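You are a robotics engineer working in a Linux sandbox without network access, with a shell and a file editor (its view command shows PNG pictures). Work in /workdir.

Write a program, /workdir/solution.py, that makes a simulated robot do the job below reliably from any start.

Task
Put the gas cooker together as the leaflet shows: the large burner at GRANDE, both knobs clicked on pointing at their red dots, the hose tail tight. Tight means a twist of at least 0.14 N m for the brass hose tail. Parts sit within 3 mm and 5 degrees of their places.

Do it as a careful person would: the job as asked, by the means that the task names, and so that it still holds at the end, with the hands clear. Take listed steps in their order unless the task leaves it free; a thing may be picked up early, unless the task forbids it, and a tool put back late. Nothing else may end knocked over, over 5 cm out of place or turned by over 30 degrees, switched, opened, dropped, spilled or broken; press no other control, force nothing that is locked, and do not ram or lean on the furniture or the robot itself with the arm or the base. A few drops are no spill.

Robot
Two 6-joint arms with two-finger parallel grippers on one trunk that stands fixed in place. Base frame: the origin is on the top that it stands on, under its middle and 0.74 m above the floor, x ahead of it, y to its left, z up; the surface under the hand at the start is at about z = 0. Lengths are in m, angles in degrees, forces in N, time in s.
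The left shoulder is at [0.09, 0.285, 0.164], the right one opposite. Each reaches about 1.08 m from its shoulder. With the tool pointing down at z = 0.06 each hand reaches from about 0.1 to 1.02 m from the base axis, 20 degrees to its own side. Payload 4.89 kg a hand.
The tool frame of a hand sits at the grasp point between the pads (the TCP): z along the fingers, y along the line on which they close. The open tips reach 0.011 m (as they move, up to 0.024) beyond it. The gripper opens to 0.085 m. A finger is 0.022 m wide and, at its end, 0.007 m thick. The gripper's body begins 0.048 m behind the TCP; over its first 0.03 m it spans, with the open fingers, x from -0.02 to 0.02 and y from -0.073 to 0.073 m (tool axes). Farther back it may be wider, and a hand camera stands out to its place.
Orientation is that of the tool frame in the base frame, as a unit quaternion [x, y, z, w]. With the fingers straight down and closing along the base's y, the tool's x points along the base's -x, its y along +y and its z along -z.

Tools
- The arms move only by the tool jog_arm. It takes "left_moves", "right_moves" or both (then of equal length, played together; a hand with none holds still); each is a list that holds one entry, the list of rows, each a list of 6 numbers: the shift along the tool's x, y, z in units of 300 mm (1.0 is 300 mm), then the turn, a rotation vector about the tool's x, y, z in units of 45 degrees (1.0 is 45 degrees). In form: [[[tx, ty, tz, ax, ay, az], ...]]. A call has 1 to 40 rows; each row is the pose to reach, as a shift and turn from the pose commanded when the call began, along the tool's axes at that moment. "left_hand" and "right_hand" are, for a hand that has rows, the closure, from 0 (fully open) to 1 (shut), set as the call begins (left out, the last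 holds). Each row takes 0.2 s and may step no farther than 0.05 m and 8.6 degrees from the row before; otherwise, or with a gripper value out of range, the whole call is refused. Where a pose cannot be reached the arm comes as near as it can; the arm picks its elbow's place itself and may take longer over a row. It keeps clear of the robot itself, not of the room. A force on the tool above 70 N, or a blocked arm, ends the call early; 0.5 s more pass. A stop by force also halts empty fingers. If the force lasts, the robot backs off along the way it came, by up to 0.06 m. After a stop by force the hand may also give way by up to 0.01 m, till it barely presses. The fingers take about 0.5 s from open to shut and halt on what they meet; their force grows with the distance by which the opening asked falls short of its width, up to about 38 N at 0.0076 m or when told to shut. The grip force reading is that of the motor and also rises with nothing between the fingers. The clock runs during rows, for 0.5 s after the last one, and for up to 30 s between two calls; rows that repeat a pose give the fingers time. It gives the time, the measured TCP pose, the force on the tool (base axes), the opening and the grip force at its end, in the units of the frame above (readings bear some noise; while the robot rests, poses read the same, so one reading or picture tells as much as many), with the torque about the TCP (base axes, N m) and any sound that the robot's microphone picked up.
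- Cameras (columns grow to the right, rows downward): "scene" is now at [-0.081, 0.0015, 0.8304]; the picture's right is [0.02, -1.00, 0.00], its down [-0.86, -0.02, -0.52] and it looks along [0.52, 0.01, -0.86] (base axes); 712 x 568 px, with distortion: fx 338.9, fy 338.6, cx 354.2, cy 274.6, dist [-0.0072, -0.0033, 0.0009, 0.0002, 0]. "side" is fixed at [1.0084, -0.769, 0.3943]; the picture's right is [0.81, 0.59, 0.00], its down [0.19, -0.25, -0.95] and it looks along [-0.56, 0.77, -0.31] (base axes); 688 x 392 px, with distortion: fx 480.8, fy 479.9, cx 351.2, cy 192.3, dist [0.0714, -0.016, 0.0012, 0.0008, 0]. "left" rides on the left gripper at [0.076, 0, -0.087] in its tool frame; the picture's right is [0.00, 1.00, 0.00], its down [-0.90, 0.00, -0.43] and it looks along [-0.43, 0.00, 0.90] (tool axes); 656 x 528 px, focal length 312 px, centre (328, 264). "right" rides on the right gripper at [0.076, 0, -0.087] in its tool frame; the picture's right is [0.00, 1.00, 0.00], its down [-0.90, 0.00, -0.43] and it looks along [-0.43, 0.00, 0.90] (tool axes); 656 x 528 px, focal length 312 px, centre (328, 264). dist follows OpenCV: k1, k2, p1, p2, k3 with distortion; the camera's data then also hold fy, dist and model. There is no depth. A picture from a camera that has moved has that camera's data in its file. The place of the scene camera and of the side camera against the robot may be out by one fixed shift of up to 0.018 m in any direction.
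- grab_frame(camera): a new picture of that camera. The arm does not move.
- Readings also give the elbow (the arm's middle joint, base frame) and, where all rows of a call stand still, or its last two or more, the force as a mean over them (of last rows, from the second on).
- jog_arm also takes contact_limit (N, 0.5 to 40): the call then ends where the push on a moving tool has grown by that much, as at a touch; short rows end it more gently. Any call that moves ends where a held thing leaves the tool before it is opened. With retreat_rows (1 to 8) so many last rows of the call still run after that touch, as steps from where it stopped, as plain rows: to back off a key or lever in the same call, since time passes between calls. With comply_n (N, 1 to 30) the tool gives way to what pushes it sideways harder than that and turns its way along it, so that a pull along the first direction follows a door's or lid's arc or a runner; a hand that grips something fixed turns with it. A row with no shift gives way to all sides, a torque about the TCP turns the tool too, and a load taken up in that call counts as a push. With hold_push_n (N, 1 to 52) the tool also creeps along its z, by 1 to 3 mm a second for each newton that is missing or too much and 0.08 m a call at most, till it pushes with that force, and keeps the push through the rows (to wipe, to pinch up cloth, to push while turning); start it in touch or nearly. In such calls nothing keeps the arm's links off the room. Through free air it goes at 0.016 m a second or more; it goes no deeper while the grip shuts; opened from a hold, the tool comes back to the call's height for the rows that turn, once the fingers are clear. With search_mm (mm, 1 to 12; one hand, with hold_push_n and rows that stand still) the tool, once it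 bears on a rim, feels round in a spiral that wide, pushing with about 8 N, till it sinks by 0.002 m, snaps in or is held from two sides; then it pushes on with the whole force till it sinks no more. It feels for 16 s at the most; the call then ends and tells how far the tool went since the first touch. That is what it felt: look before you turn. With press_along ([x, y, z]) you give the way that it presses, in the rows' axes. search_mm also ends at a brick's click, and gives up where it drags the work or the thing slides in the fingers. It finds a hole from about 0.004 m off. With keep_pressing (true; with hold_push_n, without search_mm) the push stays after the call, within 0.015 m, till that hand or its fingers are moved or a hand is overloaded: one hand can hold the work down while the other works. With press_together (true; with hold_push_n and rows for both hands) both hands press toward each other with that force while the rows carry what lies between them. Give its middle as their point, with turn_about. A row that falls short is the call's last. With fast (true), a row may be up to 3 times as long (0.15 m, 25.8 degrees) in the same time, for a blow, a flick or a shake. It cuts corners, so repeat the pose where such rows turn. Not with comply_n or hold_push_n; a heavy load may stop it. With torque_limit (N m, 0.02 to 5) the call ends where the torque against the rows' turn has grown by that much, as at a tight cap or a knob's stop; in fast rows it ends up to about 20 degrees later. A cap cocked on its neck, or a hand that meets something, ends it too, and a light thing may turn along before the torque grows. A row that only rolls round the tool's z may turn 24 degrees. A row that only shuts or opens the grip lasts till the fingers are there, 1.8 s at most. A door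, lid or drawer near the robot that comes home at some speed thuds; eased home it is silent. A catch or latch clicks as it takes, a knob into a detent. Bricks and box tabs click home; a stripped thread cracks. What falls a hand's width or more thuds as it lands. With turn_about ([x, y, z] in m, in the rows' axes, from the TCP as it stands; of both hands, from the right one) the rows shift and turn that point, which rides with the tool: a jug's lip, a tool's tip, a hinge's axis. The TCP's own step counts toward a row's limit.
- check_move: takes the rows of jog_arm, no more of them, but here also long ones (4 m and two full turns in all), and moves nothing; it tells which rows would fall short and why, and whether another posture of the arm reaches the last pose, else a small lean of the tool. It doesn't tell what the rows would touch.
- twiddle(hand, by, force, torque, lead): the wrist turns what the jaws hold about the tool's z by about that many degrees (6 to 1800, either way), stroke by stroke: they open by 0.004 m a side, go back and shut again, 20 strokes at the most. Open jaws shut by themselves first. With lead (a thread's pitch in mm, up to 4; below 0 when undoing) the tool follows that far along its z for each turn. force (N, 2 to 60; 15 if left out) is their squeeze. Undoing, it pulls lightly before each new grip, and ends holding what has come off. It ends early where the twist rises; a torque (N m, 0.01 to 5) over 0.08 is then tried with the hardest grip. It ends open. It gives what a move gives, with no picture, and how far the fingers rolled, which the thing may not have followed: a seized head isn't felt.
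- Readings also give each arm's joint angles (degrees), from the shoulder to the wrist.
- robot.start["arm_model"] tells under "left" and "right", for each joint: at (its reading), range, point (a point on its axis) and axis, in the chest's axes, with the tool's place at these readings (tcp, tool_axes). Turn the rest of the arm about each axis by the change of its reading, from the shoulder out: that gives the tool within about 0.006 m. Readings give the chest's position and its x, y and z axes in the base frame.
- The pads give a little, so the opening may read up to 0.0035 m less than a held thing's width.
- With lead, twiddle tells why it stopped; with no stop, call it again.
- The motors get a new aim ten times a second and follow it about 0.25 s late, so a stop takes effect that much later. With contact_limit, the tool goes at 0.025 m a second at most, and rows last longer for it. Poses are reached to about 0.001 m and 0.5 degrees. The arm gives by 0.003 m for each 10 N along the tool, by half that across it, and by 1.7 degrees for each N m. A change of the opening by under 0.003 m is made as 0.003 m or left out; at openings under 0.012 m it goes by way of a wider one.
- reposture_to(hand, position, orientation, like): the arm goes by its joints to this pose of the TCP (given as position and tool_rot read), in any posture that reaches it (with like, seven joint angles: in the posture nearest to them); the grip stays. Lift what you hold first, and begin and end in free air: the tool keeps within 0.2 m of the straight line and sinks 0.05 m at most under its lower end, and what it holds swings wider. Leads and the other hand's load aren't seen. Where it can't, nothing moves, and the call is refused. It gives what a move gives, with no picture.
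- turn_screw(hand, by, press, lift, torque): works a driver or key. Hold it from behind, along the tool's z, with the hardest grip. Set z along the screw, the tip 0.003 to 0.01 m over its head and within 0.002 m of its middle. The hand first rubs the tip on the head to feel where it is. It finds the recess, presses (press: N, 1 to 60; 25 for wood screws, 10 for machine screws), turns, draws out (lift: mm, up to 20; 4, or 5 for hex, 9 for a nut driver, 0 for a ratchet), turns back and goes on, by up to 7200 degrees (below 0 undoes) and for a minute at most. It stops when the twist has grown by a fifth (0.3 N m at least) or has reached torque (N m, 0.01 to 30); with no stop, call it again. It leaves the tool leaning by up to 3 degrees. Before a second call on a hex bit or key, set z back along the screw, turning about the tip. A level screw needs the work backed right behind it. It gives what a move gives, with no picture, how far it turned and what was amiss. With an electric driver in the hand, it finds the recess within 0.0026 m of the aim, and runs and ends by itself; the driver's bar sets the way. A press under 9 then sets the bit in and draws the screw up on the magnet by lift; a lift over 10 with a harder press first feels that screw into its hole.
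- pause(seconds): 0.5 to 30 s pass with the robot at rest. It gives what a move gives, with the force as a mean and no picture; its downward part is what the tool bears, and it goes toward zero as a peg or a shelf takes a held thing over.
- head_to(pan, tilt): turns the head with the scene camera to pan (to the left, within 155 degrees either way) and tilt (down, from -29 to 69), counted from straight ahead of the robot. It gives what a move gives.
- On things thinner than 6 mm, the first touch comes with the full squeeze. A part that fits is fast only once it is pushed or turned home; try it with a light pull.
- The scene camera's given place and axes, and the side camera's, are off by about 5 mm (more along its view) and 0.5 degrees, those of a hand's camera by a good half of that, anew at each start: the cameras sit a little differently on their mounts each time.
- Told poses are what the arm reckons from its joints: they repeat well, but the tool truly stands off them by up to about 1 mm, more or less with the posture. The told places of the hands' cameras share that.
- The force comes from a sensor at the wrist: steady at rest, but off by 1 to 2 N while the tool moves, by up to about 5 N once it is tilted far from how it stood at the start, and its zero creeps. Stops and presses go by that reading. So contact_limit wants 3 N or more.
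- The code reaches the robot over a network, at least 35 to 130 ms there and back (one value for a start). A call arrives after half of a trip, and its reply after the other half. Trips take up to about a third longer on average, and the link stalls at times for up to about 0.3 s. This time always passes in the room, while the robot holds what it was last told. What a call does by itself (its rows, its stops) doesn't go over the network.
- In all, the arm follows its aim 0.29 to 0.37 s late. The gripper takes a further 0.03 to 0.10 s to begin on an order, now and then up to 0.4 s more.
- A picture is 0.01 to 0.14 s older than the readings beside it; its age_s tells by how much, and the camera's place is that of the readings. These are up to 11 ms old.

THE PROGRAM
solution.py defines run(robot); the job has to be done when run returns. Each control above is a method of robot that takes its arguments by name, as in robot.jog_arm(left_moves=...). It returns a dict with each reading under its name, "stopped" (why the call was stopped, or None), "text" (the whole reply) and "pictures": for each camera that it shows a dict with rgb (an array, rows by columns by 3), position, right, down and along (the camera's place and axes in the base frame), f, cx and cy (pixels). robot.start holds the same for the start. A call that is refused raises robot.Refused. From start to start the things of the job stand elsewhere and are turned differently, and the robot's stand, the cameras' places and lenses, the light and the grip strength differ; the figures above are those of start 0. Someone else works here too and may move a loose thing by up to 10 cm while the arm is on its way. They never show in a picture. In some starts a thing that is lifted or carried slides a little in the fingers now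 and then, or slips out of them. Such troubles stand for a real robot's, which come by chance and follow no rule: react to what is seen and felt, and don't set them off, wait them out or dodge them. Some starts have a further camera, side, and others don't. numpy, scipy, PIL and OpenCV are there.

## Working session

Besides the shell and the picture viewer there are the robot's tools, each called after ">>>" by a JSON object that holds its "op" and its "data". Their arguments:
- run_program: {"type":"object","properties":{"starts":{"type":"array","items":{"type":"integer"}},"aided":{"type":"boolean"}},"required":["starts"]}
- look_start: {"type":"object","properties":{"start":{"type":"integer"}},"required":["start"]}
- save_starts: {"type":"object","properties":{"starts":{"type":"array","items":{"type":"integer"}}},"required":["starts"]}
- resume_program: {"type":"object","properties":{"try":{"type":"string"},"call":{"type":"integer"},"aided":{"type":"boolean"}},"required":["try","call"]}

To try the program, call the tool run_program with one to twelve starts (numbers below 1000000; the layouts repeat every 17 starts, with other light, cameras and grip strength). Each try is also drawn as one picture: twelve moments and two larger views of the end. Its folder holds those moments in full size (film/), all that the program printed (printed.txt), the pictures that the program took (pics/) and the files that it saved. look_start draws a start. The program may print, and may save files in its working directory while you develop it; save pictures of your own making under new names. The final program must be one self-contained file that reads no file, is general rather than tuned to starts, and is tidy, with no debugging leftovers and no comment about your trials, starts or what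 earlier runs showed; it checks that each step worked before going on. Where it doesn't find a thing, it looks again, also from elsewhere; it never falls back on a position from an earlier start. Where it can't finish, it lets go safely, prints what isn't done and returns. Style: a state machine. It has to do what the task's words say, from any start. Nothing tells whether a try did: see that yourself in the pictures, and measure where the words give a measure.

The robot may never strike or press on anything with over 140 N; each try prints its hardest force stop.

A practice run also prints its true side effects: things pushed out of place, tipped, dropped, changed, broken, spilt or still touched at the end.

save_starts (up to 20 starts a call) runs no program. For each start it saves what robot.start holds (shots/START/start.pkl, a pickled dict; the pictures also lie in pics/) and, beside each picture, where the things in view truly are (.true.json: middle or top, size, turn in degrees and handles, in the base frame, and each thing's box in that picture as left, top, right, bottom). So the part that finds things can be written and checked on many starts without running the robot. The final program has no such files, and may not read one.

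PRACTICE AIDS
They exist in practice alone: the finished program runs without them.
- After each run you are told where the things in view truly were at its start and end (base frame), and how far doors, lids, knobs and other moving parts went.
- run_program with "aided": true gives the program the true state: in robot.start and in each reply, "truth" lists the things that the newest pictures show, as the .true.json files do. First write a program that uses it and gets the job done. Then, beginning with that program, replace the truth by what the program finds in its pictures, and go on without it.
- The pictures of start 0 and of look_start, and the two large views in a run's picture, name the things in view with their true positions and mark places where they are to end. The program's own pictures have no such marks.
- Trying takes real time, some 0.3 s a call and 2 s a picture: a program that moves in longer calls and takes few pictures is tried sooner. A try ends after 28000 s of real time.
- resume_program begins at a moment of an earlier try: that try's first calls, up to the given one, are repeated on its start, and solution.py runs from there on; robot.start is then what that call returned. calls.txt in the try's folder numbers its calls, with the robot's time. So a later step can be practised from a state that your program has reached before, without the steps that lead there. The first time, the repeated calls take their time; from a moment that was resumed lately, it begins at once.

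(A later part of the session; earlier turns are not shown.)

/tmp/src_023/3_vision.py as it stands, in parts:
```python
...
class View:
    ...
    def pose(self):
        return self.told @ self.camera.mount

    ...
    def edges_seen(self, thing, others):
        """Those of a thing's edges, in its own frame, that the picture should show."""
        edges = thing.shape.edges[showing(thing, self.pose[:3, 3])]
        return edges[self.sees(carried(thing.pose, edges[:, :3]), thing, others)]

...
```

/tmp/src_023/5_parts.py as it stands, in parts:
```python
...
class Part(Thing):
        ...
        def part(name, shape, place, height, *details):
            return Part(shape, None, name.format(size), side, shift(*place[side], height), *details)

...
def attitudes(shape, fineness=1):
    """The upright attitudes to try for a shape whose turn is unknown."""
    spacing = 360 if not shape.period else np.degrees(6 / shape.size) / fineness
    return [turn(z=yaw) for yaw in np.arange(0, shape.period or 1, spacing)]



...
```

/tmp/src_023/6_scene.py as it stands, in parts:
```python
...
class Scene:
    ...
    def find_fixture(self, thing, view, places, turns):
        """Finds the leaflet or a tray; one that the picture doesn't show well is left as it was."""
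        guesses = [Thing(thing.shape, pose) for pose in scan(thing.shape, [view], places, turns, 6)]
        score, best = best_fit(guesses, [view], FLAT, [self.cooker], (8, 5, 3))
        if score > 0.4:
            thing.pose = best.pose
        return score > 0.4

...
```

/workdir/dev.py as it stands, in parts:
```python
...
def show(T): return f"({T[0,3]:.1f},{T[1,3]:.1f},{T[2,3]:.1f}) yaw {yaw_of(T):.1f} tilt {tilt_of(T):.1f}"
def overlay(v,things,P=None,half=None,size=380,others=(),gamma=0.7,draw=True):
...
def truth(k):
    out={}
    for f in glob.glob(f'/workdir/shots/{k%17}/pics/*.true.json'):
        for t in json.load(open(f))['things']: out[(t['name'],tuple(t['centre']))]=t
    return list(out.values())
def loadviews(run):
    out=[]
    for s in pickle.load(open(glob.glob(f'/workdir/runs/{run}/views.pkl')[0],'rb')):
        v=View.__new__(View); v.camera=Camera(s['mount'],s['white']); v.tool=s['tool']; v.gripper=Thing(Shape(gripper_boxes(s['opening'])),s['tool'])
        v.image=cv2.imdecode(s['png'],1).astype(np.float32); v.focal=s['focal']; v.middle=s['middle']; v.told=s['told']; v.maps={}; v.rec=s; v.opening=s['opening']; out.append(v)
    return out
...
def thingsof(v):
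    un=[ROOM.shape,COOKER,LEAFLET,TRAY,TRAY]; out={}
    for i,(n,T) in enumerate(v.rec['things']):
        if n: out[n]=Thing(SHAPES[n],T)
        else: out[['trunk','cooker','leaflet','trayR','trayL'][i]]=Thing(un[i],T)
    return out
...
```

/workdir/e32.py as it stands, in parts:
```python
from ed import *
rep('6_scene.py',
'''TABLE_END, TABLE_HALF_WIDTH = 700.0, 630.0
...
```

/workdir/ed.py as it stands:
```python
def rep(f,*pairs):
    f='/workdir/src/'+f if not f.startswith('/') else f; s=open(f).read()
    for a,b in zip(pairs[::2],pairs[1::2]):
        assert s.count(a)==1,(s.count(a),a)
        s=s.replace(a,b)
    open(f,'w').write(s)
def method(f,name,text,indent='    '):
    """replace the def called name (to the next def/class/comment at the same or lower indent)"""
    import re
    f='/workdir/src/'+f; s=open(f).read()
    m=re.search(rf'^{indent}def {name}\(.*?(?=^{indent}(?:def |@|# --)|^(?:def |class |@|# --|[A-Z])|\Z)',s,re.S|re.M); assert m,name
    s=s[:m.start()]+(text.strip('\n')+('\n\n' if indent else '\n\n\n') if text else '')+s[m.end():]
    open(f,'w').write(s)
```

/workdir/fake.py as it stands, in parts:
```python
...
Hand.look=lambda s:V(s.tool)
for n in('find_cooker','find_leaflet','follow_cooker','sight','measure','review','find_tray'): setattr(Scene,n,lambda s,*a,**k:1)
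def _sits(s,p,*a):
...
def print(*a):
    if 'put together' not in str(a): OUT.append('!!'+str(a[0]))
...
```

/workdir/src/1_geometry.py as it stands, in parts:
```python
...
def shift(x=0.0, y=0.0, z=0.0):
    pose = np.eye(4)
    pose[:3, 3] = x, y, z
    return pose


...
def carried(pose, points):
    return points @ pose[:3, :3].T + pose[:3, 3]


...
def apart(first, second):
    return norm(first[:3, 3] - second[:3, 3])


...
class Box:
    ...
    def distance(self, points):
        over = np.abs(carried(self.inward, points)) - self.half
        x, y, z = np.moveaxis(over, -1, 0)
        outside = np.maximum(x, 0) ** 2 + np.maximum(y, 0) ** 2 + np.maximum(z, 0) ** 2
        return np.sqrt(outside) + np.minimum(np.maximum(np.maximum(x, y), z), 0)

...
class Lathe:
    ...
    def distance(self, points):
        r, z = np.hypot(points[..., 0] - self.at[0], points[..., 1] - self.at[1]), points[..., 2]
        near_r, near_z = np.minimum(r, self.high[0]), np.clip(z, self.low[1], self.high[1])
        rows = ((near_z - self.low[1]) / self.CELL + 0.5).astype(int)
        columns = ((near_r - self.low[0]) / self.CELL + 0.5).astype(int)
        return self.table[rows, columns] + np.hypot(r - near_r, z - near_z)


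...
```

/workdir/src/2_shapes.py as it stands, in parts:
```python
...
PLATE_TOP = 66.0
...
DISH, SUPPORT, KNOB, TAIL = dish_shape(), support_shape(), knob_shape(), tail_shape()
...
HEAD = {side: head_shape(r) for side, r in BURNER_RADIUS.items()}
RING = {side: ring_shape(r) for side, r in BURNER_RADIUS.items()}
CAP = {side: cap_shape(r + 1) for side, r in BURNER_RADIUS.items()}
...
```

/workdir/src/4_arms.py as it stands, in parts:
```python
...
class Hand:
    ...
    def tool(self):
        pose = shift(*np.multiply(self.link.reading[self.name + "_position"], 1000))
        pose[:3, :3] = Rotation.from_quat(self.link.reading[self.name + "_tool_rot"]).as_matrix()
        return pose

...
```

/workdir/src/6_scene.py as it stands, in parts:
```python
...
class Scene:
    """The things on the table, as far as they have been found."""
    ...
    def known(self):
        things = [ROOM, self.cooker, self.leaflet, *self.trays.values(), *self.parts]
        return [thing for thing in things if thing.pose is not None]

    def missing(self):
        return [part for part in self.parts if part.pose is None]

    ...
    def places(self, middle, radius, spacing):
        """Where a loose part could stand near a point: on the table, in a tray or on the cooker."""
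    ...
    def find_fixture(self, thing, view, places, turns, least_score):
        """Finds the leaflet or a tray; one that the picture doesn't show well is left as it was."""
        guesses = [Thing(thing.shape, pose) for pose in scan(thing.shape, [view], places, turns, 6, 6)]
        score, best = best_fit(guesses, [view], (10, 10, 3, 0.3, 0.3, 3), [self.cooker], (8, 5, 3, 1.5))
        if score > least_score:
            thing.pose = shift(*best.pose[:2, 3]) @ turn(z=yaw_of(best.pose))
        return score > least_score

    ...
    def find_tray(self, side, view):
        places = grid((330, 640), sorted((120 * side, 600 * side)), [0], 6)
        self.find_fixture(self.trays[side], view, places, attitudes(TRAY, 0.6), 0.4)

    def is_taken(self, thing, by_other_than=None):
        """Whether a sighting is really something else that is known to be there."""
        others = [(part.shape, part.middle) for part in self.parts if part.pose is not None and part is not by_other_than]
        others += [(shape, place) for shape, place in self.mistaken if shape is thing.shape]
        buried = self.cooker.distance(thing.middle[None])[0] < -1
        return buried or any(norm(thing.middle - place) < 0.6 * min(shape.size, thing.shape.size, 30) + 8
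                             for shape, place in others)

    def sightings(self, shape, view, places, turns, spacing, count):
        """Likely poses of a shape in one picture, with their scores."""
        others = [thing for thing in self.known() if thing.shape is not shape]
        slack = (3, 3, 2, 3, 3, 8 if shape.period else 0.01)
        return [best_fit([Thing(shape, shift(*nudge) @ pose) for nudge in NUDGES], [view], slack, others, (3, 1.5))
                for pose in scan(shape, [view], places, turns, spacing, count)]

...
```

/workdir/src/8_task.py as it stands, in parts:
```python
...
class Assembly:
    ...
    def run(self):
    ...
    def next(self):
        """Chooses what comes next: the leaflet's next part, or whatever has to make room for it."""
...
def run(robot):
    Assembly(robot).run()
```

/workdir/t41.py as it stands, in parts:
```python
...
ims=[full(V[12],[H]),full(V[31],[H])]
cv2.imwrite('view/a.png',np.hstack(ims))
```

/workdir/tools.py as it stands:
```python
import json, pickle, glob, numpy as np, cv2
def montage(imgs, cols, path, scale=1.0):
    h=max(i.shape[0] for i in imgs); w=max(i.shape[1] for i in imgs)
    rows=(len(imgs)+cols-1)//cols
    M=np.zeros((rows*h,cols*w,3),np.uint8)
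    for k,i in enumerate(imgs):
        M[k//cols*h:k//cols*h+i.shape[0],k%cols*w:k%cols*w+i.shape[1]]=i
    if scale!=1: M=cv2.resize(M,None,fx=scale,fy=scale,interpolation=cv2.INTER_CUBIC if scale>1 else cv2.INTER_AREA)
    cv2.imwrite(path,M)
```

```bash
cd /workdir && python3 - <<'EOF'
from ed import *
rep('6_scene.py','places, turns, 6, 6)]','places, turns, 6)]')
EOF
cat > t42.py <<'EOF'
from dev import *
import sys,multiprocessing as mp
cv2.setNumThreads(1)
NM={DISH:'dish',HEAD[-1]:'large burner head',HEAD[1]:'small burner head',RING[-1]:'large brass',RING[1]:'small brass',CAP[-1]:'large black',CAP[1]:'small black',KNOB:'knob',SUPPORT:'support',TAIL:'tail'}
def work(run):
    vs=loadviews(run); S=[v for v in vs if v.rec['state'].startswith('SURVEY') and 280<v.tool[2,3]<320 and abs(v.tool[1,3])>200]
    S=[next(v for v in S if v.rec['hand']==h) for h in('left','right')]
    th=thingsof(next(v for v in vs if not v.rec['state'].startswith('SURVEY'))); k=int(run.split('start')[1]); tr=truth(k)
    s=Scene(); s.cooker.pose,s.leaflet.pose=th['cooker'].pose,th['leaflet'].pose
    out=f'{run[9:]}'; t0=time.process_time()
    for v,sd in zip(S,(1,-1)):
        s.find_tray(sd,v); out+=f" T{apart(s.trays[sd].pose,th['trayL' if sd>0 else 'trayR'].pose):.0f}"
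    for sh,nm in NM.items():
        best={}; false=0
        for j,v in enumerate(S):
            pl=s.places(np.array([500,340.*(1 if v.rec['hand']=='left' else -1)]),300,3)
            for sc,x in s.sightings(sh,v,pl,attitudes(sh),3,4):
                d=[(norm(x.pose[:2,3]-np.array(t['centre'][:2])*1000),t) for t in tr if 'tray' not in t['name']]; dd,t=min(d,key=lambda e:e[0])
                if dd<10 and nm in t['name']: key=t['centre'][1]>0; best[key]=max(best.get(key,0),sc)
                elif dd>25: false=max(false,sc)
        out+=f" |"+' '.join(f'{b*100:.0f}' for b in best.values())+f' f{false*100:.0f}'
    return out+f' cpu {time.process_time()-t0:.0f}'
if __name__=='__main__':
    print(list(NM.values()))
    with mp.Pool(2) as p: print('\n'.join(p.map(work,[f'025_start{k}' for k in range(100,112)])))
EOF
python3 t42.py
```

```text
['dish', 'large burner head', 'small burner head', 'large brass', 'small brass', 'large black', 'small black', 'knob', 'support', 'tail']
100 T1 T2 |70 85 f15 |78 f46 |81 f52 |79 f2 |83 f3 |59 f11 |86 f28 |69 68 f27 |63 61 f15 |65 f15 cpu 21
101 T2 T2 |77 92 f15 |81 f36 |84 f54 |82 f3 |87 f4 | f10 | f23 |73 74 f23 |61 65 f12 |57 f25 cpu 21
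102 T1 T2 |73 94 f14 |78 f16 |83 f35 |84 f2 |84 f3 |66 f14 | f9 |71 70 f27 |65 66 f12 |75 f3 cpu 20
103 T1 T0 |87 95 f14 |85 f39 |82 f59 |84 f2 |85 f3 | f22 | f34 |76 67 f24 |65 64 f18 |72 f2 cpu 20
104 T0 T2 |70 90 f16 |82 f33 |81 f55 |85 f2 |81 f3 |78 f11 | f18 |68 66 f23 |64 67 f14 |50 f0 cpu 20
105 T2 T2 |81 91 f26 |84 f37 |84 f48 |84 f3 |86 f4 |74 f15 |49 f0 |72 69 f19 |66 64 f12 |63 f15 cpu 20
106 T1 T2 |84 79 f18 |82 f42 |74 f56 |85 f3 |50 f4 | f14 |75 f26 |74 61 f28 |64 74 f14 |52 f2 cpu 21
107 T1 T2 |71 85 f16 |74 f34 |82 f50 |81 f2 |82 f2 | f11 |77 f30 |70 67 f21 |61 60 f8 |65 f5 cpu 19
108 T1 T4 |83 88 f21 |77 f37 |84 f58 |86 f2 |84 f3 |80 f12 |55 f30 |71 67 f21 |68 67 f9 |71 f11 cpu 20
109 T1 T1 |83 88 f18 |75 f19 |81 f18 |83 f2 |86 f2 |50 f57 |72 f0 |74 65 f32 |67 62 f11 |69 f1 cpu 20
110 T1 T1 |81 93 f22 |78 f33 |80 f59 |82 f2 |82 f4 |66 f11 | f7 |71 67 f22 |64 64 f9 |71 f1 cpu 20
111 T2 T2 |76 90 f14 |80 f36 |83 f56 |86 f3 |85 f4 |81 f12 |69 f0 |69 71 f19 |63 66 f9 |64 f2 cpu 20
```

```bash
cd /workdir && cat > t43.py <<'EOF'
from dev import *
ims=[]
for k,sh in ((103,HEAD[1]),(110,HEAD[1]),(108,HEAD[1]),(100,HEAD[-1]),(109,CAP[-1]),(106,HEAD[1])):
    vs=loadviews(f'025_start{k}'); S=[v for v in vs if v.rec['state'].startswith('SURVEY') and 280<v.tool[2,3]<320 and abs(v.tool[1,3])>200]
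    S=[next(v for v in S if v.rec['hand']==h) for h in('left','right')]
    th=thingsof(next(v for v in vs if not v.rec['state'].startswith('SURVEY'))); tr=truth(k)
    s=Scene(); s.cooker.pose,s.leaflet.pose=th['cooker'].pose,th['leaflet'].pose; s.trays[1],s.trays[-1]=th['trayL'],th['trayR']; F=[]
    for v in S:
        pl=s.places(np.array([500,340.*(1 if v.rec['hand']=='left' else -1)]),300,3)
        for sc,x in s.sightings(sh,v,pl,attitudes(sh),3,4):
            if min(norm(x.pose[:2,3]-np.array(t['centre'][:2])*1000) for t in tr if 'tray' not in t['name'])>25: F.append((sc,x,v))
    sc,x,v=max(F,key=lambda f:f[0]); print(k,round(sc,2),show(x.pose),s.is_taken(x),len(v.edges_seen(x,s.known())),len(sh.edges)); ims.append(overlay(v,[x],half=50,size=230,others=s.known()))
cv2.imwrite('view/a.png',np.hstack(ims))
EOF
python3 t43.py
```

```text
103 0.59 (491.8,-145.0,66.7) yaw 0.0 tilt 0.5 False 161 261
110 0.59 (506.4,-128.2,66.1) yaw -0.0 tilt 1.5 False 161 261
108 0.58 (587.7,-106.6,66.6) yaw -0.0 tilt 0.4 False 160 261
100 0.46 (484.4,131.4,65.6) yaw -0.0 tilt 6.3 False 221 348
109 0.57 (464.7,-103.1,66.2) yaw -0.0 tilt 0.6 False 83 375
106 0.56 (420.0,-91.3,66.5) yaw -0.0 tilt 0.9 False 161 261
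```

View /workdir/view/a.png

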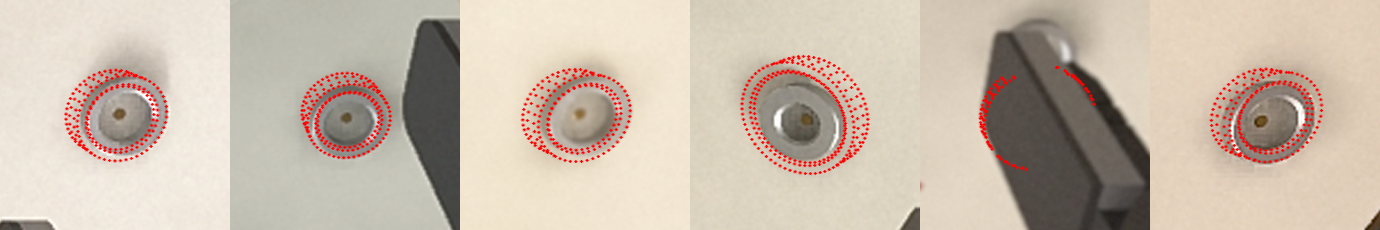

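```bash
cd /workdir && sed -n 157,189p src/1_geometry.py; sed -i 's/s.is_taken(x),/s.cooker.distance(carried(x.pose,sh.hull)+(0,0,3)).min().round(1),s.cooker.distance(carried(x.pose,sh.edges[:,:3])+(0,0,3)).min().round(1),/' t43.py && python3 t43.py
```

```text
class Shape:
    """What a kind of thing fills (solids) and how it looks (edges, and spots of known colours).

    The outline holds rounded edges, which show only against the background.
    """

    def __init__(self, solids, edges=(), spots=(), period=0, outline=np.empty((0, 6)), clarity=1.0):
        self.solids = solids
        self.edges = np.vstack([outline, *edges])
        self.rounded = np.arange(len(self.edges)) < len(outline)
        self.spots = [(colour, np.array(points, float)) for colour, points in spots]
        self.period = period  # the least turn about z that shows no change; 0 for a round thing
        self.clarity = clarity  # less than 1 where glints spoil its looks
        self.size = norm(self.edges[:, :3], axis=1).max(initial=0)
        self.hull = self.edges[~self.rounded, :3][::2]
        self.middle = np.array([0, 0, self.edges[:, 2].max(initial=0) / 2])

    def distance(self, points):
        return np.min([solid.distance(points) for solid in self.solids], axis=0)


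@dataclass(eq=False)
class Thing:
    shape: Shape
    pose: np.ndarray = None

    def distance(self, points):
        return self.shape.distance(carried(inv(self.pose), points))

    @property
    def middle(self):
        return carried(self.pose, self.shape.middle)
103 0.59 (491.8,-145.0,66.7) yaw 0.0 tilt 0.5 -2.8 -2.8 161 261
110 0.59 (506.4,-128.2,66.1) yaw -0.0 tilt 1.5 -1.9 -2.5 161 261
108 0.58 (587.7,-106.6,66.6) yaw -0.0 tilt 0.4 -2.1 -2.8 160 261
100 0.46 (484.4,131.4,65.6) yaw -0.0 tilt 6.3 -3.8 -3.8 221 348
109 0.57 (464.7,-103.1,66.2) yaw -0.0 tilt 0.6 -2.5 -2.8 83 375
106 0.56 (420.0,-91.3,66.5) yaw -0.0 tilt 0.9 -2.8 -2.8 161 261
```

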